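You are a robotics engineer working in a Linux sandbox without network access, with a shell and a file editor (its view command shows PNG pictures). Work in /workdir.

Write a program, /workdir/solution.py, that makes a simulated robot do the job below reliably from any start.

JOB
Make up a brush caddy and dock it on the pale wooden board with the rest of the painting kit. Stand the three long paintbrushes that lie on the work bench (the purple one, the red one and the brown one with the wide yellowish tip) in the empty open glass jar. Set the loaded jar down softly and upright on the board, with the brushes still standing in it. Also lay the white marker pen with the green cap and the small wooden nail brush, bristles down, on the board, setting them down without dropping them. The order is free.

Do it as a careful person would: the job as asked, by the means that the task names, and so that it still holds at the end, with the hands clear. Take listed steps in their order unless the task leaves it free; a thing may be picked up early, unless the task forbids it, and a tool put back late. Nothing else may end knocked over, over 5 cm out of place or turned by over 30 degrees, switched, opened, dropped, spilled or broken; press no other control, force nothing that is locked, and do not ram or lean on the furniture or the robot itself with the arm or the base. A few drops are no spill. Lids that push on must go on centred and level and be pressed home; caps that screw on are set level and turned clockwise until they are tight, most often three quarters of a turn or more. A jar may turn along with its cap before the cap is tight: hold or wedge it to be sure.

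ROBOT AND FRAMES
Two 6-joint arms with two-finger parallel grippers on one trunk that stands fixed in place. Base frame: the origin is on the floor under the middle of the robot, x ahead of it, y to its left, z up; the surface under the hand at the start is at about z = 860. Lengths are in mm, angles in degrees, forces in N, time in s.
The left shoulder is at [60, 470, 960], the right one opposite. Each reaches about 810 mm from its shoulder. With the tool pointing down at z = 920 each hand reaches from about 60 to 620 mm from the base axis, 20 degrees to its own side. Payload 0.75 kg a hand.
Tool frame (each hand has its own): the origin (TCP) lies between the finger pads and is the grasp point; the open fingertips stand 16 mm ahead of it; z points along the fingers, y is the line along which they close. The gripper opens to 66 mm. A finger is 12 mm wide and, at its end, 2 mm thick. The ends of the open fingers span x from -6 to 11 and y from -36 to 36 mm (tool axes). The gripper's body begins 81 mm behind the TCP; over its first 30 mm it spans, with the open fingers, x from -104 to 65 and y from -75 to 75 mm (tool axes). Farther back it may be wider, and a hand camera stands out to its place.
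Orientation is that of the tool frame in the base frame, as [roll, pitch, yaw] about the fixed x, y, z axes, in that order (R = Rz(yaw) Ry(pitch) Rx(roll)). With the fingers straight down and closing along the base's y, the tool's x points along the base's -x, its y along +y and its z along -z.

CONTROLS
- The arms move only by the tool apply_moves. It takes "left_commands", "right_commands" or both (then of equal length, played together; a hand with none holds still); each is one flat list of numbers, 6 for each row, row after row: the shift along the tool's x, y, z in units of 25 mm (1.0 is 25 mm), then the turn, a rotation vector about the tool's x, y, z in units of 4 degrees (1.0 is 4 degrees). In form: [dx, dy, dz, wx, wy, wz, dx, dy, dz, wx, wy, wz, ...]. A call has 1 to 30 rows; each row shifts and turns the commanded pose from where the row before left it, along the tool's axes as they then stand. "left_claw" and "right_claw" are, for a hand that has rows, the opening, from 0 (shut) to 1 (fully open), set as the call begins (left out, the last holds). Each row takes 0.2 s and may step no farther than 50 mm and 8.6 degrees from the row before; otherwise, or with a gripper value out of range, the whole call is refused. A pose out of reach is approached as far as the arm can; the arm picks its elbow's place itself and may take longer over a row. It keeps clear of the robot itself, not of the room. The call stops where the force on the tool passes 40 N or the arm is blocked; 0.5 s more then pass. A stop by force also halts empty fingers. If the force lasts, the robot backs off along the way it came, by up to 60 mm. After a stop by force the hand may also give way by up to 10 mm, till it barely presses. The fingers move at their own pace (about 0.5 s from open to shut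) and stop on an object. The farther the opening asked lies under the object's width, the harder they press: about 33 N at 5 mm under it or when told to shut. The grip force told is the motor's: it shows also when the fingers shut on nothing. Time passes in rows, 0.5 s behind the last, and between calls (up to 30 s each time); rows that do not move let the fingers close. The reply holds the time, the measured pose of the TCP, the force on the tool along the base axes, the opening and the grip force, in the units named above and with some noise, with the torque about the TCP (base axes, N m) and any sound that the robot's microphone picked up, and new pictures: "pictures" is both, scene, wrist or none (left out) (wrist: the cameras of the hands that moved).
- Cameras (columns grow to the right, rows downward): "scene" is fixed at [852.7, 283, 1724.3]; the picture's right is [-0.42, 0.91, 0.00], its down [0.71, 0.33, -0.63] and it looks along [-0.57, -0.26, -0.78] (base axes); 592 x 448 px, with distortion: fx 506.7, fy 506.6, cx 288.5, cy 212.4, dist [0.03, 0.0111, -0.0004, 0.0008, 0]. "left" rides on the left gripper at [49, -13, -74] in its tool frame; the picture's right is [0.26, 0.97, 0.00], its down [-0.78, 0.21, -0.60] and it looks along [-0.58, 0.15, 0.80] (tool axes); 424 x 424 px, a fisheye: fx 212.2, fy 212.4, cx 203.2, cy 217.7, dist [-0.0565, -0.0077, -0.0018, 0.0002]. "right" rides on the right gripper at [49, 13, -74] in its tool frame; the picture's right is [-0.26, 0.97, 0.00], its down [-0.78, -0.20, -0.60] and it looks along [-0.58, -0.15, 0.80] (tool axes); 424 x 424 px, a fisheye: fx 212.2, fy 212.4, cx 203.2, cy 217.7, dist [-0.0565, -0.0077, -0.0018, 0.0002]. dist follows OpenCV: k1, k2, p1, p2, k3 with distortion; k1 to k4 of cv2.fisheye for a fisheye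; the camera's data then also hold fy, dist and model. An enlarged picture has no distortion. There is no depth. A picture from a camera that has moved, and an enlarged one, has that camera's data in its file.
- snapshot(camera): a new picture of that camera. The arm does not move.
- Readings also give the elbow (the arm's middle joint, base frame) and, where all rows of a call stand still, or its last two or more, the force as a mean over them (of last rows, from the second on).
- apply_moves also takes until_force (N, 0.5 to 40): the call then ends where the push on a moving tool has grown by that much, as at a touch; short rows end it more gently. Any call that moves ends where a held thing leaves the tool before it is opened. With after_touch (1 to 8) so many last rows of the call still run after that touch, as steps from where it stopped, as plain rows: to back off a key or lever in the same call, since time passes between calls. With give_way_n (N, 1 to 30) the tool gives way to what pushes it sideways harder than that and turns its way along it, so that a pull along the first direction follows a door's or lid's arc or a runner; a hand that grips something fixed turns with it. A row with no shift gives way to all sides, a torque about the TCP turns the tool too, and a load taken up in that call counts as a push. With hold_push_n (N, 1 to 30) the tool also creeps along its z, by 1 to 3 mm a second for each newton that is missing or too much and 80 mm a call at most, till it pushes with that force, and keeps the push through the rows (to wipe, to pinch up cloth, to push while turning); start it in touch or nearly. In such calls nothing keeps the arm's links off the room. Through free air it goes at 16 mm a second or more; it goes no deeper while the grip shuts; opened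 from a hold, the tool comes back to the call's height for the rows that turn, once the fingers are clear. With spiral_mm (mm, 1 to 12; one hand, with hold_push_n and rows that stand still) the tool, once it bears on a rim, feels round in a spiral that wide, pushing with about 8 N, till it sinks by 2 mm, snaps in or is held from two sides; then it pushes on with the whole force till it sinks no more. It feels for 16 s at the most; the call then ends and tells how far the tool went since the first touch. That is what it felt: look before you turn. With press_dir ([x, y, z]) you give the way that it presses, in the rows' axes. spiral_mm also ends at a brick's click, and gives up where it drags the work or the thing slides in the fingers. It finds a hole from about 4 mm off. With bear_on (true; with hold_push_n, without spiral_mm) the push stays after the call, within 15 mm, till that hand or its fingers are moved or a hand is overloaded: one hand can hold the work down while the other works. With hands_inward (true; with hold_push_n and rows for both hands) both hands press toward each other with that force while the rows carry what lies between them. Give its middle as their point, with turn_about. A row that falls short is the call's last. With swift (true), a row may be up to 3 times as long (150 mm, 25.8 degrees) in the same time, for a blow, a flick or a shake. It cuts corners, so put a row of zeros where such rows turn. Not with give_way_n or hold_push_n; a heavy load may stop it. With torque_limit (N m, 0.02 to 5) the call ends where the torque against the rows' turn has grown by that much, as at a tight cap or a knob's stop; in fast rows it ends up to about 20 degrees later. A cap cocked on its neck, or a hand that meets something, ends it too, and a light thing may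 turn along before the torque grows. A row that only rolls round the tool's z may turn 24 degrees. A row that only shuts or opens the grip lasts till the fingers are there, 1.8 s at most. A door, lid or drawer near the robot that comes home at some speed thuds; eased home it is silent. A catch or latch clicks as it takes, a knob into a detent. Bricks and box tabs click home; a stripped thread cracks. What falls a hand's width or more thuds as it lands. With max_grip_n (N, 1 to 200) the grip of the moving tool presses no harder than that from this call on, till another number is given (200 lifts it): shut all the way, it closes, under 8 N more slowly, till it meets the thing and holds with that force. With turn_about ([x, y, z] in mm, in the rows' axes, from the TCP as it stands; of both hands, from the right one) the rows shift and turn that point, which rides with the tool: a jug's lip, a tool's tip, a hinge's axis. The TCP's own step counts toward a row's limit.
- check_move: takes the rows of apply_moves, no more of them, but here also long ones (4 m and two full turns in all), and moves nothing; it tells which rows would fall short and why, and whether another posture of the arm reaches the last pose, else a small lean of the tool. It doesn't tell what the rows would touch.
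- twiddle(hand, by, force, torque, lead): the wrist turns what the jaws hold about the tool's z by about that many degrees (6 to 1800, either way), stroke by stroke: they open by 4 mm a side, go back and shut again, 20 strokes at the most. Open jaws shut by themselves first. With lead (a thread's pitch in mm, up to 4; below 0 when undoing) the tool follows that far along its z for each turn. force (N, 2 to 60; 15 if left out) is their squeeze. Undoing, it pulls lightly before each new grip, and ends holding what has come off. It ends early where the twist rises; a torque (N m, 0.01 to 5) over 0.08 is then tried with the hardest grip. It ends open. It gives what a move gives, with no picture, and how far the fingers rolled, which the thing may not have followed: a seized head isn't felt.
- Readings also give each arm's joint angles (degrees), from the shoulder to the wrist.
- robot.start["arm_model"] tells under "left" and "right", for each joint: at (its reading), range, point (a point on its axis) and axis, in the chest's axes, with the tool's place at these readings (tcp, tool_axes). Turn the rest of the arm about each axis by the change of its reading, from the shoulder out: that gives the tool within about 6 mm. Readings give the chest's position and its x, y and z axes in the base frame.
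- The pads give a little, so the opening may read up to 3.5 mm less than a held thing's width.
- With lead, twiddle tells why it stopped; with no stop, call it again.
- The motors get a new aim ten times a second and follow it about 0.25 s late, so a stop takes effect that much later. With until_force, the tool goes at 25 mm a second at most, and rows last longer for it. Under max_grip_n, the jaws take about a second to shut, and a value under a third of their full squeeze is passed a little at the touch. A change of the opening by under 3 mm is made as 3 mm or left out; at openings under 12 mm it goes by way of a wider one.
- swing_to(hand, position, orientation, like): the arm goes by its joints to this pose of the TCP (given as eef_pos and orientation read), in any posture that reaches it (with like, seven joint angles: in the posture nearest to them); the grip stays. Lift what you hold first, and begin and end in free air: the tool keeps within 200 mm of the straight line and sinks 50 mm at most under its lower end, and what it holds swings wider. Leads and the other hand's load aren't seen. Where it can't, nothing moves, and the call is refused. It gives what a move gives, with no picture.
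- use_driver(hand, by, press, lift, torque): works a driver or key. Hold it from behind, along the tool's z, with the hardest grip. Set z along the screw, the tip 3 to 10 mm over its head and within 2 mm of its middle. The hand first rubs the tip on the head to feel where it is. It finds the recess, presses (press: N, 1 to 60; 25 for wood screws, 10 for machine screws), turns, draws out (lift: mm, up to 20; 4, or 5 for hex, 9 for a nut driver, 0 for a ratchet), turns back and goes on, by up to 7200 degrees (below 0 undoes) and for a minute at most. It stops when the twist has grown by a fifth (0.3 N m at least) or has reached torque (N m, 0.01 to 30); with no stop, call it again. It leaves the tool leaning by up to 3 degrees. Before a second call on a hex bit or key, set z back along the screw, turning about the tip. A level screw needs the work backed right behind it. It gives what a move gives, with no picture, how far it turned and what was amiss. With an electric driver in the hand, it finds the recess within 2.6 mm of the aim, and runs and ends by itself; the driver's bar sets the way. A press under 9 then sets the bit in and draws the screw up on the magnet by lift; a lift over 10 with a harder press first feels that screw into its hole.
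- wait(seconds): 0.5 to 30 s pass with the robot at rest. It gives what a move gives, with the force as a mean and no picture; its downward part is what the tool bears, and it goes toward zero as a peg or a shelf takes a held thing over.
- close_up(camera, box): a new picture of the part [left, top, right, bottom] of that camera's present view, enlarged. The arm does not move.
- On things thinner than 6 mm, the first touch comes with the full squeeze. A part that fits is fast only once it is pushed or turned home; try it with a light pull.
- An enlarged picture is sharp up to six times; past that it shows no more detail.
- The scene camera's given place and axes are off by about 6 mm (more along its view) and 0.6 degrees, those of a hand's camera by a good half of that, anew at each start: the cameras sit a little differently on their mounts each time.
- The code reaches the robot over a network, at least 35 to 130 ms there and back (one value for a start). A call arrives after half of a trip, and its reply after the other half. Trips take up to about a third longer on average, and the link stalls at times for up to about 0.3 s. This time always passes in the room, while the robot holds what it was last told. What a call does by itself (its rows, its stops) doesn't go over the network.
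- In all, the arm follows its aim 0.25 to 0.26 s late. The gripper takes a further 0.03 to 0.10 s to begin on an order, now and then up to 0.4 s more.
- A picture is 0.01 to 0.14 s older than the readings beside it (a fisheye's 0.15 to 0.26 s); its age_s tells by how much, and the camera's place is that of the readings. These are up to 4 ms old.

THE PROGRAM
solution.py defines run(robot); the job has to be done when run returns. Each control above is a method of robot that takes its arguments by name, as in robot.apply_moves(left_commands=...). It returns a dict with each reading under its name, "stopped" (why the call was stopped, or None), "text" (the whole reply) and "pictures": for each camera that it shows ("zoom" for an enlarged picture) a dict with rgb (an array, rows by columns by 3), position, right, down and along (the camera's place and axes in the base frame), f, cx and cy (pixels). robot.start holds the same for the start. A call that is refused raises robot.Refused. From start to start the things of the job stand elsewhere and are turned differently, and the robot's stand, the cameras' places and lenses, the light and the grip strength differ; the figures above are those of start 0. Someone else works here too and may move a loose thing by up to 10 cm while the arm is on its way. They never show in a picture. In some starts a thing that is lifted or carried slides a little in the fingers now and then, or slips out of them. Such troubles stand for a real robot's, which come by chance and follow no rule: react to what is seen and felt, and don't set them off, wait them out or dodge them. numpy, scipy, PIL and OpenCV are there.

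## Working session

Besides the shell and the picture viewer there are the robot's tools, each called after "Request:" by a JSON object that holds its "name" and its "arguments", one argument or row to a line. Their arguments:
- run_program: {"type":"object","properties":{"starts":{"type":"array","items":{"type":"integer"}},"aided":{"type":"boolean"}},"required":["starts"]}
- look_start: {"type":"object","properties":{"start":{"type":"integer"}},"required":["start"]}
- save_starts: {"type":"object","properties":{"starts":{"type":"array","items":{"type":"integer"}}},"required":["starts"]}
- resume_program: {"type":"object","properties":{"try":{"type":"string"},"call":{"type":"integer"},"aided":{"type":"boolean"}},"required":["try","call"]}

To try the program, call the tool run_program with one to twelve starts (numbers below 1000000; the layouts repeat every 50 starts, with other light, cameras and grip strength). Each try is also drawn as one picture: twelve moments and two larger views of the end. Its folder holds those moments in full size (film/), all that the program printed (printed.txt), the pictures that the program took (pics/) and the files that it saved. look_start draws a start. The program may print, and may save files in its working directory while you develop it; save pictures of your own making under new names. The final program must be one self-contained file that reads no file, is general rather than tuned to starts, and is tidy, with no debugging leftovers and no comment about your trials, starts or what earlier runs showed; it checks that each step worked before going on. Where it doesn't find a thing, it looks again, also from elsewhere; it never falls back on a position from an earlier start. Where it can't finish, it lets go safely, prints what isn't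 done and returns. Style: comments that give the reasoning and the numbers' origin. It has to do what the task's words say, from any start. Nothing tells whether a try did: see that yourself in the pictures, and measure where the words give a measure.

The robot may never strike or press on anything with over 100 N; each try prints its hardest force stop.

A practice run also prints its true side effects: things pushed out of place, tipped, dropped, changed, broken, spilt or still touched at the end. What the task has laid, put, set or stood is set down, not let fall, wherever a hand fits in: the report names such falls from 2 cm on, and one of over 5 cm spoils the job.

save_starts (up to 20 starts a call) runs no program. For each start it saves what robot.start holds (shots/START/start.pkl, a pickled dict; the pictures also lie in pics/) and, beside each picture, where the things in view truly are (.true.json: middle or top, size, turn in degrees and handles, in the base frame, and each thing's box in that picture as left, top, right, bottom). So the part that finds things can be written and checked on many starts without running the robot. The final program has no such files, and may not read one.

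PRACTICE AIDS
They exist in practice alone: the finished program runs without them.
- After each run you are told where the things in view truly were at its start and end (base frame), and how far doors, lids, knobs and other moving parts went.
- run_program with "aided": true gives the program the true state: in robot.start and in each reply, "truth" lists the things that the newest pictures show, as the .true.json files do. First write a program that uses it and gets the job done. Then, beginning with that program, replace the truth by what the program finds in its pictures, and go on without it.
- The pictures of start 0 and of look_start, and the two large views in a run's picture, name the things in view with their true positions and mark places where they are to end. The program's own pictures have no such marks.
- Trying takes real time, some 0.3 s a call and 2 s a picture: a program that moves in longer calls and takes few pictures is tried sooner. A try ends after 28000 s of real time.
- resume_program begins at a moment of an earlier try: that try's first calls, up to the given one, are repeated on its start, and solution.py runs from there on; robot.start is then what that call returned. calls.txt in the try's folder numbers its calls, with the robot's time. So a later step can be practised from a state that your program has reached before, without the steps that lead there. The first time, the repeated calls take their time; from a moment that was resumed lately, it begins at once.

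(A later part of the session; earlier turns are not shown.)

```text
truly, at the start (base frame, mm): purple flat brush middle [428.0, 353.0, 865.0], turned 95.0 degrees; open empty jar middle [447.0, 108.0, 903.0], turned -108.0 degrees; red flat brush middle [350.0, 270.0, 865.0], turned -90.0 degrees; wide bristle brush middle [466.0, -112.0, 865.0], turned -63.0 degrees; birch painting panel middle [298.0, 34.0, 869.0], turned -80.0 degrees; marker pen middle [302.0, 226.0, 869.0], turned -100.0 degrees; nail brush middle [326.0, -177.0, 877.0], turned -24.0 degrees; batch stamp middle [480.0, -670.0, 899.0], turned -90.0 degrees; recipe card middle [330.0, -730.0, 860.0], its own corners [[288.0, -669.0, 860.0], [297.0, -796.0, 860.0], [372.0, -791.0, 860.0], [363.0, -664.0, 860.0]], 100% lying open; pigment spoon middle [600.0, 275.0, 867.0], turned 5.0 degrees
truly, at the end (base frame, mm): purple flat brush middle [467.0, 87.0, 865.0], turned 10.0 degrees; open empty jar middle [312.0, 92.0, 921.0], turned -123.0 degrees; red flat brush middle [323.0, 110.0, 967.0], turned 41.0 degrees; wide bristle brush middle [333.0, 97.0, 970.0], turned 25.0 degrees; birch painting panel middle [298.0, 34.0, 869.0], turned -80.0 degrees; marker pen middle [255.0, 21.0, 887.0], turned 101.0 degrees; nail brush middle [322.0, -2.0, 895.0], turned 142.0 degrees; weighing dish middle [400.0, 590.0, 875.0], turned -90.0 degrees; recipe card middle [330.0, -730.0, 860.0], its own corners [[288.0, -669.0, 860.0], [297.0, -796.0, 860.0], [372.0, -791.0, 860.0], [363.0, -664.0, 860.0]], 100% lying open; batch stamp middle [480.0, -670.0, 899.0], turned -90.0 degrees; porcelain muller middle [535.0, 610.0, 911.0], turned -90.0 degrees; granite grinding slab middle [615.0, 435.0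, 870.0], turned -87.0 degrees
ine -> <purple brush [478.   86.5 860. ] y551 s0.69 err [11.  -0.5] -179> 
Looking again: the purple brush is not where it was
212 survey 
  213 inspect -> <marker [180.5 100.5 860. ] y134 s0.36 err [-74.5  79.5] 33> 
  214 inspect -> <marker [288.8  31.8 878. ] y327 s0.38 err [33.8 10.8] -134> 
  215 inspect -> <marker [265.4  11.4 878. ] y296 s0.31 err [10.4 -9.6] -165> 
216 search  marker
  218 inspect -> <marker [428.5  71.5 860. ] y189 s0.22 err [173.5  50.5] 88> 
  221 inspect -> <marker [ 485.  -291.5  860. ] y184 s0.00 err [ 230.  -312.5] 83> 
  228 inspect -> <marker [261.9   5.5 878. ] y93 s0.16 err [  6.9 -15.5] -8> 
  231 inspect -> <marker [249.7  33.5 878. ] y107 s0.12 err [-5.3 12.5] 6> 
232 pick   <left purple brush az180 t0 r-10>
  233 refine -> <purple brush [478.   87.5 860. ] y551 s0.70 err [11.   0.5] -179> 
Looking again: the purple brush is not where it was
236 survey 
  237 inspect -> <marker [181. 101. 860.] y134 s0.37 err [-74.  80.] 33> 
  238 inspect -> <marker [288.8  31.8 878. ] y327 s0.38 err [33.8 10.8] -134> 
  239 inspect -> <marker [265.4  11.9 878. ] y296 s0.31 err [10.4 -9.1] -165> 
240 pick   <left purple brush az180 t0 r-10>
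  241 refine -> <purple brush [478.   87.5 860. ] y551 s0.68 err [11.   0.5] -179> 
Looking again: the purple brush is not where it was
244 survey 
  245 inspect -> <marker [288.8  31.8 878. ] y327 s0.38 err [33.8 10.8] -134> 
  246 inspect -> <marker [184.5 104.5 860. ] y129 s0.36 err [-70.5  83.5] 28> 
  247 inspect -> <marker [265.9  11.9 878. ] y296 s0.32 err [10.9 -9.1] -165> 
248 pick   <left purple brush az180 t0 r-10>
  249 refine -> <purple brush [475.   86.5 860. ] y551 s0.69 err [ 8.  -0.5] -179> 
Looking again: the purple brush is not where it was
252 survey 
  253 inspect -> <marker [288.8  31.8 878. ] y327 s0.38 err [33.8 10.8] -134> 
  254 inspect -> <marker [180.5 100.5 860. ] y134 s0.36 err [-74.5  79.5] 33> 
  255 inspect -> <marker [265.4  11.4 878. ] y296 s0.31 err [10.4 -9.6] -165> 
Not in place: marker, purple brush
END calls 256 pics 111 cpu 56
    purple brush ([467.0, 87.0, 865.0], 10.0, 90, [855.0, 876.0])
    red brush ([323.0, 110.0, 967.0], 41.0, 77, [879.0, 1055.0])
    brown brush ([333.0, 97.0, 970.0], 25.0, 60, [881.0, 1059.0])
    marker ([255.0, 21.0, 887.0], 101.0, 0, [878.0, 896.0])
    nail brush ([322.0, -2.0, 895.0], 142.0, 0, [878.0, 912.0])
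    board ([298.0, 34.0, 869.0], -80.0, 0, [860.0, 878.0])
    jar ([312.0, 92.0, 921.0], -123.0, 0, [878.0, 964.0])

start 7: the program ran to its end; ended at 379 s after 241 calls; force stops 0; side effects: none; picture: runs/011_start7/film.png
truly, at the start (base frame, mm): purple flat brush middle [521.0, 160.0, 865.0], turned 78.0 degrees; open empty jar middle [514.0, -2.0, 903.0], turned 85.0 degrees; red flat brush middle [398.0, 319.0, 865.0], turned 90.0 degrees; wide bristle brush middle [445.0, -138.0, 865.0], turned 169.0 degrees; birch painting panel middle [358.0, 9.0, 869.0], turned 86.0 degrees; marker pen middle [317.0, 269.0, 869.0], turned -101.0 degrees; nail brush middle [412.0, -268.0, 877.0], turned 146.0 degrees
truly, at the end (base frame, mm): purple flat brush middle [396.0, 58.0, 974.0], turned -14.0 degrees; open empty jar middle [372.0, 57.0, 921.0], turned 85.0 degrees; red flat brush middle [391.0, 49.0, 967.0], turned -20.0 degrees; wide bristle brush middle [385.0, 39.0, 971.0], turned -32.0 degrees; birch painting panel middle [358.0, 9.0, 869.0], turned 86.0 degrees; marker pen middle [312.0, 4.0, 887.0], turned 89.0 degrees; nail brush middle [374.0, -30.0, 895.0], turned -48.0 degrees; weighing dish middle [450.0, 590.0, 875.0], turned -90.0 degrees; recipe card middle [380.0, -730.0, 860.0], its own corners [[338.0, -669.0, 860.0], [346.0, -796.0, 860.0], [422.0, -791.0, 860.0], [413.0, -664.0, 860.0]], 100% lying open; pestle middle [407.0, 779.0, 954.0], turned -34.0 degrees; mortar middle [436.0, 760.0, 905.0], turned -60.0 degrees; batch stamp middle [530.0, -670.0, 899.0], turned -90.0 degrees; porcelain muller middle [585.0, 610.0, 911.0], turned -90.0 degrees
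truly, parts that move: right hot plate heat dial turns from 210 (shut) to 0 (open) degrees: 210 at the start, 210 to 210 on the way, 210 at the end
 [ 6.7 -3.7] 0> 
190 lower_into_jar   
   ~191 wide bristle brush by [ 3. -9.  0.] to [527.0, -9.0, 957.0] yaw 15.0 0.0 tilt 67
  194 touch_down -> None dz 2.0 gap 8.1 stop True
   ~195 wide bristle brush by [ 3. -7. -3.] to [530.0, -17.0, 953.0] yaw -2.0 -25.0 tilt 68
  196 lower_into_jar -> None [([537.0, 3.0, 956.0], -10.0, 62, [863.0, 1050.0]), ([534.0, -7.0, 948.0], -17.0, 59, [863.0, 1034.0]), ([530.0, -17.0, 953.0], -25.0, 68, [860.0, 1045.0]), ([514.0, -2.0, 903.0], 85.0, 0, [860.0, 946.0])]
198 survey 
199 pick_jar   <left jar az170 t-45 r0>
  203 fit_rim -> <jar [520.7  -4.3 860. ] y0 s0.69 err [ 6.7 -2.3] 0> 
  203 fit_fingers -> [ 1.4 -5.6  0. ] 0.74 
  208 lift -> None gap 55.0
209 bring_to_board   <left jar az170 t-45 r0> <jar [519.3   1.3 860. ] y0 s0.00 err [4.3 6.3] 0> 
  208 roomiest -> 12.05 <jar [386.6  49.  878. ] y86 s0.00 err [-128.4   54. ] 0> 
  213 scan ->  <board [363.5   5.5 860. ] y86 s0.52 err [ 5.5 -3.5] 0>
  213 board_in_place -> True 
  214 fit_rim -> <jar [386.6  40.3 900.4] y0 s0.66 err [ 9.6 -1.7] 0> 
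215 set_down   <left jar az170 t-45 r0> <jar [386.6  49.  878. ] y0 s0.00 err [9.6 7. ] 0> [ 1.4 -7.   0. ]
  219 touch_down -> None dz 3.6 gap 55.0 stop True
223 survey 
  224 inspect -> <board [363.5   5.5 860. ] y86 s0.57 err [ 5.5 -3.5] 0> 
  225 inspect -> <marker [317.9  -1.5 878. ] y89 s0.43 err [ 5.9 -5.5] 0> 
  226 inspect -> <marker [361.2  10.8 878. ] y313 s0.37 err [49.2  6.8] -136> 
  227 inspect -> <marker [271.5 107.  860. ] y121 s0.35 err [-40.5 103. ] 32> 
  228 inspect -> <marker [378.3  45.8 878. ] y350 s0.34 err [66.3 41.8] -99> 
  229 inspect -> <jar [381.   55.3 878. ] y0 s0.64 err [ 9.  -1.7] 0> 
230 search  marker
  232 inspect -> <marker [419.5  73.  860. ] y176 s0.04 err [107.5  69. ] 87> 
  235 inspect -> <marker [ 488.  -287.5  860. ] y184 s0.00 err [ 176.  -291.5] 95> 
  238 inspect -> <marker [322.   -2.2 878. ] y84 s0.26 err [10.  -6.2] -5> 
  241 inspect -> <marker [320.2  -1.4 878. ] y86 s0.26 err [ 8.2 -5.4] -3> 
Not in place: marker
END calls 242 pics 94 cpu 54
    purple brush ([396.0, 58.0, 974.0], -14.0, 61, [881.0, 1067.0])
    red brush ([391.0, 49.0, 967.0], -20.0, 60, [880.0, 1053.0])
    brown brush ([385.0, 39.0, 971.0], -32.0, 75, [878.0, 1065.0])
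    marker ([312.0, 4.0, 887.0], 89.0, 0, [878.0, 896.0])
    nail brush ([374.0, -30.0, 895.0], -48.0, 0, [878.0, 912.0])
    board ([358.0, 9.0, 869.0], 86.0, 0, [860.0, 878.0])
    jar ([372.0, 57.0, 921.0], 85.0, 0, [878.0, 964.0])

start 8: the program ran to its end; ended at 313 s after 196 calls; force stops 0; side effects: none; picture: runs/011_start8/film.png
truly, at the start (base frame, mm): purple flat brush middle [490.0, 270.0, 865.0], turned -90.0 degrees; open empty jar middle [526.0, 65.0, 903.0], turned -174.0 degrees; red flat brush middle [365.0, 351.0, 865.0], turned 170.0 degrees; wide bristle brush middle [501.0, -113.0, 865.0], turned 85.0 degrees; birch painting panel middle [367.0, 24.0, 869.0], turned -74.0 degrees; marker pen middle [353.0, 222.0, 869.0], turned -98.0 degrees; nail brush middle [461.0, -264.0, 877.0], turned 19.0 degrees
truly, at the end (base frame, mm): purple flat brush middle [403.0, -34.0, 977.0], turned -54.0 degrees; open empty jar middle [400.0, -17.0, 921.0], turned 177.0 degrees; red flat brush middle [411.0, -17.0, 972.0], turned -32.0 degrees; wide bristle brush middle [421.0, -19.0, 970.0], turned 4.0 degrees; birch painting panel middle [367.0, 24.0, 869.0], turned -74.0 degrees; marker pen middle [323.0, 18.0, 887.0], turned 104.0 degrees; nail brush middle [369.0, 62.0, 895.0], turned 68.0 degrees; weighing dish middle [450.0, 590.0, 875.0], turned -90.0 degrees; recipe card middle [380.0, -730.0, 860.0], its own corners [[338.0, -669.0, 860.0], [346.0, -796.0, 860.0], [422.0, -791.0, 860.0], [413.0, -664.0, 860.0]], 100% lying open; mortar middle [436.0, 760.0, 905.0], turned -60.0 degrees
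 1040.0]), ([518.0, 66.0, 903.0], -161.0, 0, [860.0, 946.0])]
138 survey 
139 pick   <left red brush az180 t15 r-10>
  140 refine -> <red brush [395.5 436.  860. ] y176 s0.99 err [-1.5 -3. ] 3> 
  141 refine -> <red brush [396.5 437.  860. ] y176 s1.02 err [-0.5 -2. ] 3> 
  144 touch_down -> None dz 5.3 gap 33.8 stop True
  147 touch_down -> None dz 3.0 gap 17.8 stop True
  149 lift -> None gap 8.3
150 stand_in_jar   <left red brush az180 t15 r-10> <red brush [396.5 437.  860. ] y176 s1.02 err [-0.5 -3. ] 3>
  149 standing -> 0.00 0 
  156 fit_rim -> <jar [515.5  60.1 860. ] y0 s0.78 err [-2.5 -5.9] 0> 
  156 fit_tip -> [-0.7  5.6  0. ] 1.00 
  160 fit_rim -> <jar [515.5  60.1 860. ] y0 s0.58 err [-2.5 -5.9] 0> 
161 lower_into_jar   
   ~162 purple flat brush by [ -3. -24.  -3.] to [525.0, 43.0, 958.0] yaw -20.0 -43.0 tilt 66
  164 touch_down -> None dz 11.8 gap 8.2 stop True
  166 lower_into_jar -> None [([524.0, 44.0, 958.0], -43.0, 66, [862.0, 1053.0]), ([528.0, 70.0, 955.0], -12.0, 67, [863.0, 1046.0]), ([538.0, 73.0, 952.0], 24.0, 62, [861.0, 1042.0]), ([517.0, 67.0, 903.0], -162.0, 0, [860.0, 946.0])]
168 survey 
169 pick_jar   <left jar az190 t-45 r0>
  174 fit_rim -> <jar [514.8  60.8 860. ] y0 s0.76 err [-2.2 -6.2] 0> 
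  174 fit_fingers -> [ 0.  -1.4  0. ] 0.84 
  181 lift -> None gap 55.2
182 bring_to_board   <left jar az190 t-45 r0> <jar [514.8  62.2 860. ] y0 s0.00 err [-4.2 -2.8] 0> 
  181 roomiest -> 9.17 <jar [398.3 -22.2 878. ] y107 s0.00 err [-120.7  -87.2] 0> 
  186 scan ->  <board [362.  19. 860.] y107 s0.47 err [-5. -5.] 1>
  186 board_in_place -> True 
  187 fit_rim -> <jar [403.6 -20.5 900.5] y0 s0.75 err [ 0.6 -4.5] 0> 
188 set_down   <left jar az190 t-45 r0> <jar [398.3 -22.2 878. ] y-20 s0.00 err [-4.7 -6.2] 0> [4.2 2.1 0. ]
  189 touch_down -> None dz 1.0 gap 55.2 stop True
194 survey 
  195 inspect -> <marker [320.3  12.1 878. ] y104 s0.76 err [-2.7 -5.9] 0> 
  196 inspect -> <jar [399.  -22.2 878. ] y0 s0.72 err [-1.  -5.2] 0> 
The caddy and the kit are on the board.
END calls 197 pics 65 cpu 33
    purple brush ([403.0, -34.0, 977.0], -54.0, 66, [881.0, 1074.0])
    red brush ([411.0, -17.0, 972.0], -32.0, 67, [881.0, 1064.0])
    brown brush ([421.0, -19.0, 970.0], 4.0, 61, [880.0, 1060.0])
    marker ([323.0, 18.0, 887.0], 104.0, 0, [878.0, 896.0])
    nail brush ([369.0, 62.0, 895.0], 68.0, 0, [878.0, 912.0])
    board ([367.0, 24.0, 869.0], -74.0, 0, [860.0, 878.0])
    jar ([400.0, -17.0, 921.0], 177.0, 0, [878.0, 964.0])

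start 9: the program ran to its end; ended at 311 s after 205 calls; force stops 0; side effects: none; picture: runs/011_start9/film.png
truly, at the start (base frame, mm): purple flat brush middle [440.0, 270.0, 865.0], turned -90.0 degrees; open empty jar middle [504.0, 48.0, 903.0], turned 158.0 degrees; red flat brush middle [370.0, 285.0, 865.0], turned 69.0 degrees; wide bristle brush middle [344.0, -113.0, 865.0], turned -10.0 degrees; birch painting panel middle [296.0, 36.0, 869.0], turned 82.0 degrees; marker pen middle [261.0, 283.0, 869.0], turned -98.0 degrees; nail brush middle [299.0, -241.0, 877.0], turned 78.0 degrees; batch stamp middle [480.0, -670.0, 899.0], turned -90.0 degrees; recipe card middle [330.0, -730.0, 860.0], its own corners [[288.0, -669.0, 860.0], [297.0, -796.0, 860.0], [372.0, -791.0, 860.0], [363.0, -664.0, 860.0]], 100% lying open; pigment spoon middle [600.0, 275.0, 867.0], turned 5.0 degrees; navy jar lid middle [634.0, 131.0, 865.0], turned -90.0 degrees; red-stained jar lid middle [597.0, 13.0, 865.0], turned 90.0 degrees
truly, at the end (base frame, mm): purple flat brush middle [336.0, 84.0, 975.0], turned -4.0 degrees; open empty jar middle [313.0, 75.0, 921.0], turned 152.0 degrees; red flat brush middle [334.0, 74.0, 967.0], turned -11.0 degrees; wide bristle brush middle [328.0, 70.0, 974.0], turned 11.0 degrees; birch painting panel middle [296.0, 36.0, 869.0], turned 82.0 degrees; marker pen middle [250.0, 32.0, 887.0], turned 79.0 degrees; nail brush middle [298.0, -7.0, 895.0], turned -64.0 degrees; recipe card middle [330.0, -730.0, 860.0], its own corners [[288.0, -669.0, 860.0], [297.0, -796.0, 860.0], [372.0, -791.0, 860.0], [363.0, -664.0, 860.0]], 100% lying open; batch stamp middle [480.0, -670.0, 899.0], turned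 -90.0 degrees; granite grinding slab middle [615.0, 435.0, 870.0], turned -87.0 degrees
291.   30.5 860. ] y82 s0.47 err [-5.  -5.5] 0>
  149 board_in_place -> True 
  150 fit_rim -> <jar [321.7  79.8 903.4] y0 s0.59 err [2.7 0.8] 0> 
151 set_down   <left jar az190 t-45 r0> <jar [317.1  74.3 878. ] y0 s0.00 err [-1.9 -4.7] 0> [4.9 4.9 0. ]
  154 touch_down -> None dz 6.5 gap 54.6 stop True
158 survey 
  159 inspect -> <board [292.   30.5 860. ] y82 s0.56 err [-4.  -5.5] 0> 
  160 inspect -> <nail brush [295.3 -10.1 878. ] y-65 s0.46 err [-2.7 -3.1] -1> 
  161 inspect -> <nail brush [ 671. -190.  860.] y97 s0.40 err [ 373. -183.] -19> 
  162 inspect -> <nail brush [ 664.5 -213.5  860. ] y67 s0.28 err [ 366.5 -206.5] -49> 
  163 inspect -> <nail brush [326.2 -27.7 878. ] y21 s0.24 err [ 28.2 -20.7] 85> 
  164 inspect -> <nail brush [309.  65. 878.] y64 s0.64 err [11. 72.] -52> 
  165 inspect -> <marker [243.4  35.8 878. ] y73 s0.32 err [-6.6  3.8] -6> 
  166 inspect -> <marker [210.5 131.5 860. ] y123 s0.38 err [-39.5  99.5] 44> 
  167 inspect -> <marker [236.5 141.5 860. ] y98 s0.38 err [-13.5 109.5] 19> 
  168 inspect -> <marker [230.6  36.8 878. ] y241 s0.36 err [-19.4   4.8] 162> 
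  169 inspect -> <jar [313.6  72.9 878. ] y0 s0.61 err [ 0.6 -2.1] 0> 
170 search  marker
  172 inspect -> <marker [278.5 115.  860. ] y335 s0.08 err [28.5 83. ] -104> 
  175 inspect -> <marker [ 507.5 -536.5  860. ] y154 s0.00 err [ 257.5 -568.5] 75> 
  182 inspect -> <marker [256.3  43.4 878. ] y89 s0.25 err [ 6.3 11.4] 10> 
  185 inspect -> <marker [242.8  40.5 878. ] y71 s0.33 err [-7.2  8.5] -8> 
186 pick   <left marker az0 t20 r-15>
  187 refine -> <marker [264.  39. 860.] y80 s0.33 err [14.  7.] 1> 
Looking again: the marker is not where it was
191 survey 
192 pick   <left marker az0 t20 r-15>
  194 refine -> <marker [265.  38. 860.] y80 s0.33 err [15.  6.] 1> 
Looking again: the marker is not where it was
198 survey 
199 pick   <left marker az0 t20 r-15>
  201 refine -> <marker [265.  39. 860.] y80 s0.33 err [15.  7.] 1> 
Looking again: the marker is not where it was
205 survey 
Not in place: marker
END calls 206 pics 79 cpu 45
    purple brush ([336.0, 84.0, 975.0], -4.0, 63, [881.0, 1069.0])
    red brush ([334.0, 74.0, 967.0], -11.0, 71, [879.0, 1054.0])
    brown brush ([328.0, 70.0, 974.0], 11.0, 67, [880.0, 1068.0])
    marker ([250.0, 32.0, 887.0], 79.0, 0, [878.0, 896.0])
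    nail brush ([298.0, -7.0, 895.0], -64.0, 0, [878.0, 912.0])
    board ([296.0, 36.0, 869.0], 82.0, 0, [860.0, 878.0])
    jar ([313.0, 75.0, 921.0], 152.0, 0, [878.0, 964.0])

start 10: the program ran to its end; ended at 458 s after 278 calls; force stops 0; side effects: none; picture: runs/011_start10/film.png
truly, at the start (base frame, mm): purple flat brush middle [467.0, 246.0, 865.0], turned -91.0 degrees; open empty jar middle [498.0, -40.0, 903.0], turned -166.0 degrees; red flat brush middle [269.0, 285.0, 865.0], turned 104.0 degrees; wide bristle brush middle [477.0, -313.0, 865.0], turned 97.0 degrees; birch painting panel middle [341.0, -89.0, 869.0], turned 88.0 degrees; marker pen middle [394.0, 226.0, 869.0], turned -102.0 degrees; nail brush middle [277.0, -244.0, 877.0], turned 10.0 degrees; red pigment jar middle [632.0, -133.0, 917.0], turned -90.0 degrees; red-stained jar lid middle [597.0, -38.0, 865.0], turned 90.0 degrees; navy jar lid middle [634.0, 81.0, 865.0], turned -90.0 degrees
truly, at the end (base frame, mm): purple flat brush middle [396.0, -182.0, 992.0], turned -43.0 degrees; open empty jar middle [357.0, -133.0, 921.0], turned -156.0 degrees; red flat brush middle [289.0, 210.0, 865.0], turned 104.0 degrees; wide bristle brush middle [337.0, -123.0, 970.0], turned 161.0 degrees; birch painting panel middle [341.0, -89.0, 869.0], turned 88.0 degrees; marker pen middle [286.0, -87.0, 887.0], turned 86.0 degrees; nail brush middle [351.0, -52.0, 895.0], turned -134.0 degrees; weighing dish middle [400.0, 540.0, 875.0], turned -90.0 degrees; pestle middle [357.0, 729.0, 954.0], turned -34.0 degrees; mortar middle [386.0, 710.0, 905.0], turned -60.0 degrees; porcelain muller middle [535.0, 560.0, 911.0], turned -90.0 degrees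; recipe card middle [330.0, -780.0, 860.0], its own corners [[288.0, -719.0, 860.0], [296.0, -846.0, 860.0], [372.0, -841.0, 860.0], [363.0, -714.0, 860.0]], 100% lying open; granite grinding slab middle [615.0, 385.0, 870.0], turned -87.0 degrees
 r0> <jar [497.4 -34.3 860. ] y0 s0.00 err [-0.6  3.7] 0> 
  239 roomiest -> 13.58 <jar [ 353.2 -130.8  878. ] y89 s0.00 err [-144.8  -92.8] 0> 
  244 scan ->  <board [332.  -85.5 860. ] y89 s0.51 err [-9.   3.5] 1>
  244 board_in_place -> True 
  245 fit_rim -> <jar [ 355.3 -129.1  899.2] y0 s0.62 err [-3.7  2.9] 0> 
246 set_down   <left jar az110 t-45 r0> <jar [ 353.2 -130.8  878. ] y0 s0.00 err [-5.8  1.2] 0> [0.  1.4 0. ]
  247 touch_down -> None dz 0.1 gap 63.7 stop True
252 survey 
  253 inspect -> <board [334.  -84.5 860. ] y89 s0.69 err [-7.   4.5] 1> 
  254 inspect -> <nail brush [347.5 -49.2 878. ] y226 s0.60 err [-3.5  2.8] 0> 
  255 inspect -> <marker [279.5 -85.  878. ] y90 s0.34 err [-6.5  2. ] 4> 
  256 inspect -> <marker [241.5 -69.  860. ] y251 s0.36 err [-44.5  18. ] 165> 
  257 inspect -> <marker [269.5  51.5 860. ] y82 s0.35 err [-16.5 138.5] -4> 
  258 inspect -> <marker [293.   44.5 860. ] y61 s0.34 err [  7.  131.5] -25> 
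  259 inspect -> <jar [ 354.6 -130.1  878. ] y0 s0.64 err [-2.4  2.9] 0> 
  260 inspect -> <red brush [659.5 -95.5 860. ] y137 s0.48 err [ 370.5 -305.5] 33> 
  261 inspect -> <red brush [627.5 -95.  860. ] y319 s0.28 err [ 338.5 -305. ] -145> 
  262 inspect -> <red brush [ 632. -193.  860.] y518 s-0.14 err [ 343. -403.] 54> 
  263 inspect -> <brown brush [347. 102. 860.] y133 s-0.86 err [ 10. 225.] -28> 
  264 inspect -> <brown brush [ 632.5 -193.5  860. ] y338 s0.46 err [295.5 -70.5] 177> 
  265 inspect -> <brown brush [629.5 -96.  860. ] y500 s0.03 err [292.5  27. ] -21> 
  266 inspect -> <brown brush [689.5   4.  860. ] y224 s-0.09 err [352.5 127. ] 63> 
267 search  marker
  269 inspect -> <marker [276.  266.5 860. ] y102 s0.21 err [-10.  353.5] 16> 
  272 inspect -> <marker [ 346.3 -166.   878. ] y340 s0.13 err [ 60.3 -79. ] -106> 
  275 inspect -> <marker [331.1 -97.9 878. ] y96 s-0.04 err [ 45.1 -10.9] 10> 
  278 inspect -> <marker [280.1 -84.7 878. ] y90 s0.30 err [-5.9  2.3] 4> 
Not in place: marker, purple brush, red brush, brown brush
END calls 279 pics 155 cpu 88
    purple brush ([396.0, -182.0, 992.0], -43.0, 44, [933.0, 1051.0])
    red brush ([289.0, 210.0, 865.0], 104.0, 0, [860.0, 870.0])
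    brown brush ([337.0, -123.0, 970.0], 161.0, 104, [878.0, 1062.0])
    marker ([286.0, -87.0, 887.0], 86.0, 18, [875.0, 898.0])
    nail brush ([351.0, -52.0, 895.0], -134.0, 0, [878.0, 912.0])
    board ([341.0, -89.0, 869.0], 88.0, 0, [860.0, 878.0])
    jar ([357.0, -133.0, 921.0], -156.0, 0, [878.0, 964.0])

start 11: the program ran to its end; ended at 240 s after 160 calls; force stops 0; side effects: none; picture: runs/011_start11/film.png
truly, at the start (base frame, mm): purple flat brush middle [488.0, 199.0, 865.0], turned 77.0 degrees; open empty jar middle [538.0, -27.0, 903.0], turned 66.0 degrees; red flat brush middle [394.0, 253.0, 865.0], turned 96.0 degrees; wide bristle brush middle [536.0, -219.0, 865.0], turned 92.0 degrees; birch painting panel middle [364.0, -118.0, 869.0], turned -99.0 degrees; marker pen middle [321.0, 215.0, 869.0], turned -67.0 degrees; nail brush middle [343.0, -347.0, 877.0], turned 142.0 degrees
truly, at the end (base frame, mm): purple flat brush middle [392.0, -176.0, 972.0], turned -17.0 degrees; open empty jar middle [369.0, -170.0, 921.0], turned 65.0 degrees; red flat brush middle [390.0, -166.0, 968.0], turned -14.0 degrees; wide bristle brush middle [386.0, -185.0, 971.0], turned -16.0 degrees; birch painting panel middle [364.0, -118.0, 869.0], turned -99.0 degrees; marker pen middle [322.0, -87.0, 887.0], turned 81.0 degrees; nail brush middle [382.0, -66.0, 895.0], turned -149.0 degrees; weighing dish middle [450.0, 490.0, 875.0], turned -90.0 degrees; pestle middle [407.0, 679.0, 954.0], turned -34.0 degrees; mortar middle [436.0, 660.0, 905.0], turned -60.0 degrees
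950.0], -23.0, 63, [862.0, 1038.0]), ([538.0, -27.0, 903.0], 66.0, 0, [860.0, 946.0])]
108 survey 
109 pick   <right brown brush az180 t-5 r0>
  110 refine -> <brown brush [ 541.5 -217.   860. ] y93 s0.97 err [5.5 2. ] 1> 
  112 refine -> <brown brush [ 539.5 -214.   860. ] y93 s1.02 err [3.5 5. ] 1> 
  114 touch_down -> None dz 0.7 gap 34.2 stop True
  117 lift -> None gap 9.2
118 stand_in_jar   <right brown brush az180 t-5 r0> <brown brush [ 539.5 -214.   860. ] y93 s1.02 err [5.5 6. ] 1>
  117 standing -> 0.12 0 
  122 fit_rim -> <jar [539.3 -19.7 860. ] y0 s0.74 err [1.3 7.3] 0> 
  122 fit_tip -> [7.  1.4 0. ] 1.00 
  124 fit_rim -> <jar [539.3 -19.  860. ] y0 s0.56 err [1.3 8. ] 0> 
125 lower_into_jar   
   ~126 purple flat brush by [1. 4. 1.] to [560.0, -35.0, 955.0] yaw -30.0 -26.0 tilt 59
  128 touch_down -> None dz 6.1 gap 9.2 stop True
  130 lower_into_jar -> None [([562.0, -31.0, 955.0], -15.0, 64, [862.0, 1048.0]), ([558.0, -21.0, 951.0], -14.0, 63, [862.0, 1040.0]), ([555.0, -40.0, 955.0], -3.0, 64, [863.0, 1047.0]), ([538.0, -27.0, 903.0], 67.0, 0, [860.0, 946.0])]
132 survey 
133 pick_jar   <right jar az180 t-45 r0>
  137 fit_rim -> <jar [539.3 -19.7 860. ] y0 s0.70 err [1.3 7.3] 0> 
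  137 fit_fingers -> [4.9 2.1 0. ] 0.89 
  143 lift -> None gap 55.2
144 bring_to_board   <right jar az180 t-45 r0> <jar [534.4 -21.8 860. ] y0 s0.00 err [-7.6  5.2] 0> 
  143 roomiest -> 11.86 <jar [ 377.2 -155.1  878. ] y81 s0.00 err [-164.8 -128.1] 0> 
  148 scan ->  <board [ 362.5 -109.5  860. ] y81 s0.42 err [-1.5  8.5] 0>
  148 board_in_place -> True 
  149 fit_rim -> <jar [ 389.2 -152.   898.8] y0 s0.66 err [ 4.2 10. ] 0> 
150 set_down   <right jar az180 t-45 r0> <jar [ 377.2 -155.1  878. ] y0 s0.00 err [-7.8  6.9] 0> [11.9  2.8  0. ]
  154 touch_down -> None dz 3.6 gap 55.2 stop True
158 survey 
  159 inspect -> <board [ 364.5 -107.5  860. ] y81 s0.51 err [ 0.5 10.5] 0> 
  160 inspect -> <jar [ 372.3 -160.   878. ] y0 s0.65 err [ 3.3 10. ] 0> 
The caddy and the kit are on the board.
END calls 161 pics 56 cpu 28
    purple brush ([392.0, -176.0, 972.0], -17.0, 60, [881.0, 1064.0])
    red brush ([390.0, -166.0, 968.0], -14.0, 61, [881.0, 1056.0])
    brown brush ([386.0, -185.0, 971.0], -16.0, 63, [880.0, 1063.0])
    marker ([322.0, -87.0, 887.0], 81.0, 0, [878.0, 896.0])
    nail brush ([382.0, -66.0, 895.0], -149.0, 0, [878.0, 912.0])
    board ([364.0, -118.0, 869.0], -99.0, 0, [860.0, 878.0])
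    jar ([369.0, -170.0, 921.0], 65.0, 0, [878.0, 964.0])

start 12: the program ran to its end; ended at 246 s after 168 calls; force stops 0; side effects: none; picture: runs/011_start12/film.png
truly, at the start (base frame, mm): purple flat brush middle [473.0, 258.0, 865.0], turned -90.0 degrees; open empty jar middle [502.0, 77.0, 903.0], turned -171.0 degrees; red flat brush middle [365.0, 315.0, 865.0], turned 75.0 degrees; wide bristle brush middle [476.0, -179.0, 865.0], turned 91.0 degrees; birch painting panel middle [359.0, -13.0, 869.0], turned -85.0 degrees; marker pen middle [291.0, 263.0, 869.0], turned -94.0 degrees; nail brush middle [355.0, -179.0, 877.0], turned 157.0 degrees; pigment spoon middle [600.0, 225.0, 867.0], turned 5.0 degrees; red-stained jar lid middle [597.0, -38.0, 865.0], turned 90.0 degrees; navy jar lid middle [634.0, 81.0, 865.0], turned -90.0 degrees; red pigment jar middle [632.0, -133.0, 917.0], turned -90.0 degrees
truly, at the end (base frame, mm): purple flat brush middle [401.0, -46.0, 975.0], turned -3.0 degrees; open empty jar middle [379.0, -56.0, 921.0], turned 171.0 degrees; red flat brush middle [399.0, -56.0, 967.0], turned -6.0 degrees; wide bristle brush middle [398.0, -67.0, 971.0], turned -6.0 degrees; birch painting panel middle [359.0, -13.0, 869.0], turned -85.0 degrees; marker pen middle [311.0, -12.0, 887.0], turned -88.0 degrees; nail brush middle [374.0, 24.0, 895.0], turned -132.0 degrees; weighing dish middle [400.0, 540.0, 875.0], turned -90.0 degrees; recipe card middle [330.0, -780.0, 860.0], its own corners [[288.0, -719.0, 860.0], [296.0, -846.0, 860.0], [372.0, -841.0, 860.0], [363.0, -714.0, 860.0]], 100% lying open; batch stamp middle [480.0, -720.0, 899.0], turned -90.0 degrees; granite grinding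 slab middle [615.0, 385.0, 870.0], turned -87.0 degrees
 s0.71 err [ 1.8 -0.1] 0> 
  127 fit_tip -> [-8.4 10.5  0. ] 1.00 
  131 fit_rim -> <jar [503.8  77.6 860. ] y0 s0.58 err [1.8 0.6] 0> 
132 lower_into_jar   
   ~133 purple flat brush by [1. 6. 1.] to [526.0, 88.0, 956.0] yaw -1.0 3.0 tilt 60
   ~133 red flat brush by [3. 5. 0.] to [525.0, 77.0, 949.0] yaw -8.0 -5.0 tilt 68
   ~134 purple flat brush by [1. 5. 1.] to [527.0, 93.0, 957.0] yaw 3.0 8.0 tilt 59
   ~134 red flat brush by [2. 6. 0.] to [527.0, 83.0, 949.0] yaw -5.0 1.0 tilt 65
  134 touch_down -> None dz -2.1 gap 9.0 stop True
   ~135 purple flat brush by [-4. -4. -1.] to [523.0, 89.0, 956.0] yaw 8.0 5.0 tilt 62
   ~135 red flat brush by [-4. -3.  0.] to [523.0, 80.0, 949.0] yaw 1.0 5.0 tilt 67
   ~136 wide bristle brush by [ 4. -3. -1.] to [522.0, 70.0, 955.0] yaw 18.0 13.0 tilt 63
  136 lower_into_jar -> None [([523.0, 89.0, 956.0], 5.0, 62, [863.0, 1050.0]), ([523.0, 79.0, 949.0], 5.0, 67, [861.0, 1036.0]), ([522.0, 70.0, 955.0], 13.0, 63, [863.0, 1046.0]), ([502.0, 77.0, 903.0], -171.0, 0, [860.0, 946.0])]
138 survey 
139 pick_jar   <left jar az190 t-45 r0>
  143 fit_rim -> <jar [504.5  76.9 860. ] y0 s0.70 err [ 2.5 -0.1] 0> 
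  143 fit_fingers -> [ 2.8 -9.1  0. ] 0.93 
   ~148 purple flat brush by [-1.  4.  0.] to [522.0, 93.0, 956.0] yaw 5.0 7.0 tilt 62
   ~148 red flat brush by [0. 5. 0.] to [523.0, 84.0, 949.0] yaw 5.0 6.0 tilt 67
  150 lift -> None gap 54.7
151 bring_to_board   <left jar az190 t-45 r0> <jar [501.7  86.  860. ] y0 s0.00 err [-2.3  4. ] 0> 
  150 roomiest -> 12.08 <jar [382.8 -59.1 878. ] y95 s0.00 err [-121.2 -141.1] 0> 
  158 scan ->  <board [359. -20. 860.] y95 s0.48 err [ 0. -7.] 0>
  158 board_in_place -> True 
  159 fit_rim -> <jar [380.6 -62.5 898.4] y0 s0.39 err [ 1.6 -1.5] 0> 
160 set_down   <left jar az190 t-45 r0> <jar [382.8 -59.1 878. ] y-20 s0.00 err [3.8 1.9] 0> [0. 0. 0.]
  163 touch_down -> None dz 5.9 gap 54.7 stop True
167 survey 
  168 inspect -> <jar [380.  -57.7 878. ] y0 s0.62 err [ 1.  -1.7] 0> 
The caddy and the kit are on the board.
END calls 169 pics 54 cpu 27
    purple brush ([401.0, -46.0, 975.0], -3.0, 64, [881.0, 1070.0])
    red brush ([399.0, -56.0, 967.0], -6.0, 64, [879.0, 1054.0])
    brown brush ([398.0, -67.0, 971.0], -6.0, 62, [880.0, 1062.0])
    marker ([311.0, -12.0, 887.0], -88.0, 0, [878.0, 896.0])
    nail brush ([374.0, 24.0, 895.0], -132.0, 0, [878.0, 912.0])
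    board ([359.0, -13.0, 869.0], -85.0, 0, [860.0, 878.0])
    jar ([379.0, -56.0, 921.0], 171.0, 0, [878.0, 964.0])
```

```bash
cd /workdir && wc -l dev/p*.py dev/dbg2.py && cat dev/build.sh && cat dev/p0_head.py dev/p1_geom.py
```

```text
    9 dev/p0_head.py
  104 dev/p1_geom.py
  463 dev/p2_vision.py
  140 dev/p3_arm.py
  119 dev/p4_scene.py
  219 dev/p5_plan.py
  293 dev/p6_job.py
   34 dev/probe_arm.py
   24 dev/probe_head.py
   72 dev/probe_phys.py
   72 dev/dbg2.py
 1549 total
cd /workdir
cat dev/p[0-6]_*.py > solution.py
[ "$1" = dev ] && cat dev/dbg2.py >> solution.py
python3 -c "import solution"
import copy
from collections import Counter
from itertools import product

import cv2
import numpy as np
from scipy.spatial import ConvexHull
from scipy.spatial.transform import Rotation

# ------------------------------------------------------------------ geometry

UP = np.array([0.0, 0.0, 1.0])


def turn(axis, degrees):
    return Rotation.from_rotvec(np.asarray(axis, float) * np.radians(degrees)).as_matrix()


def heading(degrees):
    return np.array([np.cos(np.radians(degrees)), np.sin(np.radians(degrees)), 0.0])


def bearing(v):
    return float(np.degrees(np.arctan2(v[1], v[0])))


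def wrap(degrees, period=360.0):
    return (degrees + period / 2) % period - period / 2


def unit(v):
    return v / np.linalg.norm(v)


def at_height(p, z):
    return np.array([p[0], p[1], z], float)


def tool_axes(azimuth, tilt):
    """Fingers down with the tool's x along `azimuth`, then leant by `tilt` toward that side.

    A negative tilt leans the other way, which puts the hand camera underneath."""
    h, t = heading(azimuth), np.radians(tilt)
    x, z = h * np.cos(t) + UP * np.sin(t), h * np.sin(t) - UP * np.cos(t)
    return np.column_stack([x, np.cross(z, x), z])


# Link lengths and joint ranges as robot.start["arm_model"] gives them.
SHOULDER = {"left": np.array([60.0, 470.0, 960.0]), "right": np.array([60.0, -470.0, 960.0])}
UPPER_ARM, FOREARM, WRIST_TO_TCP, ELBOW_OFFSET = 305.9, 300.0, 199.8, 11.3
JOINT_LOW = np.array([-175, -104, 2, -175, -105, -175.0])
JOINT_HIGH = np.array([175, 70, 178, 175, 126, 175.0])
STRAIGHT_WRIST = np.array([[0, 0, 1], [0, 1, 0], [-1, 0, 0.0]])


def joints_for(side, p, R):
    """Joint angles (elbow up, wrist bent downward) for a tool pose, or None out of reach."""
    w = p - WRIST_TO_TCP * R[:, 2] - SHOULDER[side]
    d = np.linalg.norm(w)
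    if not 120 < d < UPPER_ARM + FOREARM:
        return None
    rise = np.degrees(np.arcsin(w[2] / d))
    upper = rise + np.degrees(np.arccos((UPPER_ARM**2 + d**2 - FOREARM**2) / (2 * UPPER_ARM * d)))
    fore = rise - np.degrees(np.arccos((FOREARM**2 + d**2 - UPPER_ARM**2) / (2 * FOREARM * d)))
    M = (turn(UP, bearing(w)) @ turn([0, 1, 0], -fore)).T @ R @ STRAIGHT_WRIST.T
    wrist = np.degrees([np.arctan2(M[1, 0], -M[2, 0]), np.arccos(np.clip(M[0, 0], -1, 1)),
                        np.arctan2(M[0, 1], M[0, 2])])
    shoulder = 90 - upper - ELBOW_OFFSET
    return np.array([bearing(w), shoulder, 90 - shoulder - fore, *wrist])


def pose_at(side, q):
    """The tool's place and axes at the joint angles q."""
    waist = turn(UP, q[0])
    upper = waist @ turn([0, 1, 0], q[1] + ELBOW_OFFSET - 90)
    fore = waist @ turn([0, 1, 0], q[1] + q[2] - 90)
    R = fore @ turn([1, 0, 0], q[3]) @ turn([0, 1, 0], q[4]) @ turn([1, 0, 0], q[5]) @ STRAIGHT_WRIST
    return SHOULDER[side] + UPPER_ARM * upper[:, 0] + FOREARM * fore[:, 0] + WRIST_TO_TCP * R[:, 2], R


def reachable(side, p, R):
    """Joints for a pose that lies well inside every limit, else None.

    The wrist stays bent by 14 degrees or more: near straight, a small step of the
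    tool takes a half turn of the forearm. The elbow stays 15 degrees short of stretched."""
    q = joints_for(side, p, R)
    if q is None or np.any(q < JOINT_LOW + 4) or np.any(q > JOINT_HIGH - 3) or q[4] < 14 or q[2] < 26:
        return None
    return q


FINGER_TIP = 16.0       # ahead of the TCP
FINGER_ENDS = [0, 1, 5, 6]      # the front two of each finger's five pieces


def block(x, y, z):
    return np.array([(a, b, c) for a in x for b in y for c in z], float)


def finger_bodies(gap):
    """Both fingers in the tool frame, as convex pieces: they widen and thicken behind the tips."""
    # Along the tool's z: the place, half the width and the thickness.
    stations = [(FINGER_TIP, 3, 2), (4, 7, 6.5), (-10, 12, 12), (-35, 21, 20), (-52, 28, 24), (-72, 28, 24)]
    return [np.vstack([block((-w, w), (side * gap / 2, side * (gap / 2 + t)), [z]) for z, w, t in pair])
            for side in (-1, 1) for pair in zip(stations, stations[1:])]


def hand_bodies(gap):
    """The whole hand in the tool frame: fingers, their rail, the two cameras' mounts and the wrist."""
    return finger_bodies(gap) + [block((-24, 24), (-75, 75), (-100, -72)), block((-112, -24), (-25, 25), (-135, -83)),
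                                 block((24, 65), (-24, 24), (-100, -70)), block((-40, 25), (-35, 35), (-200, -100))]
```

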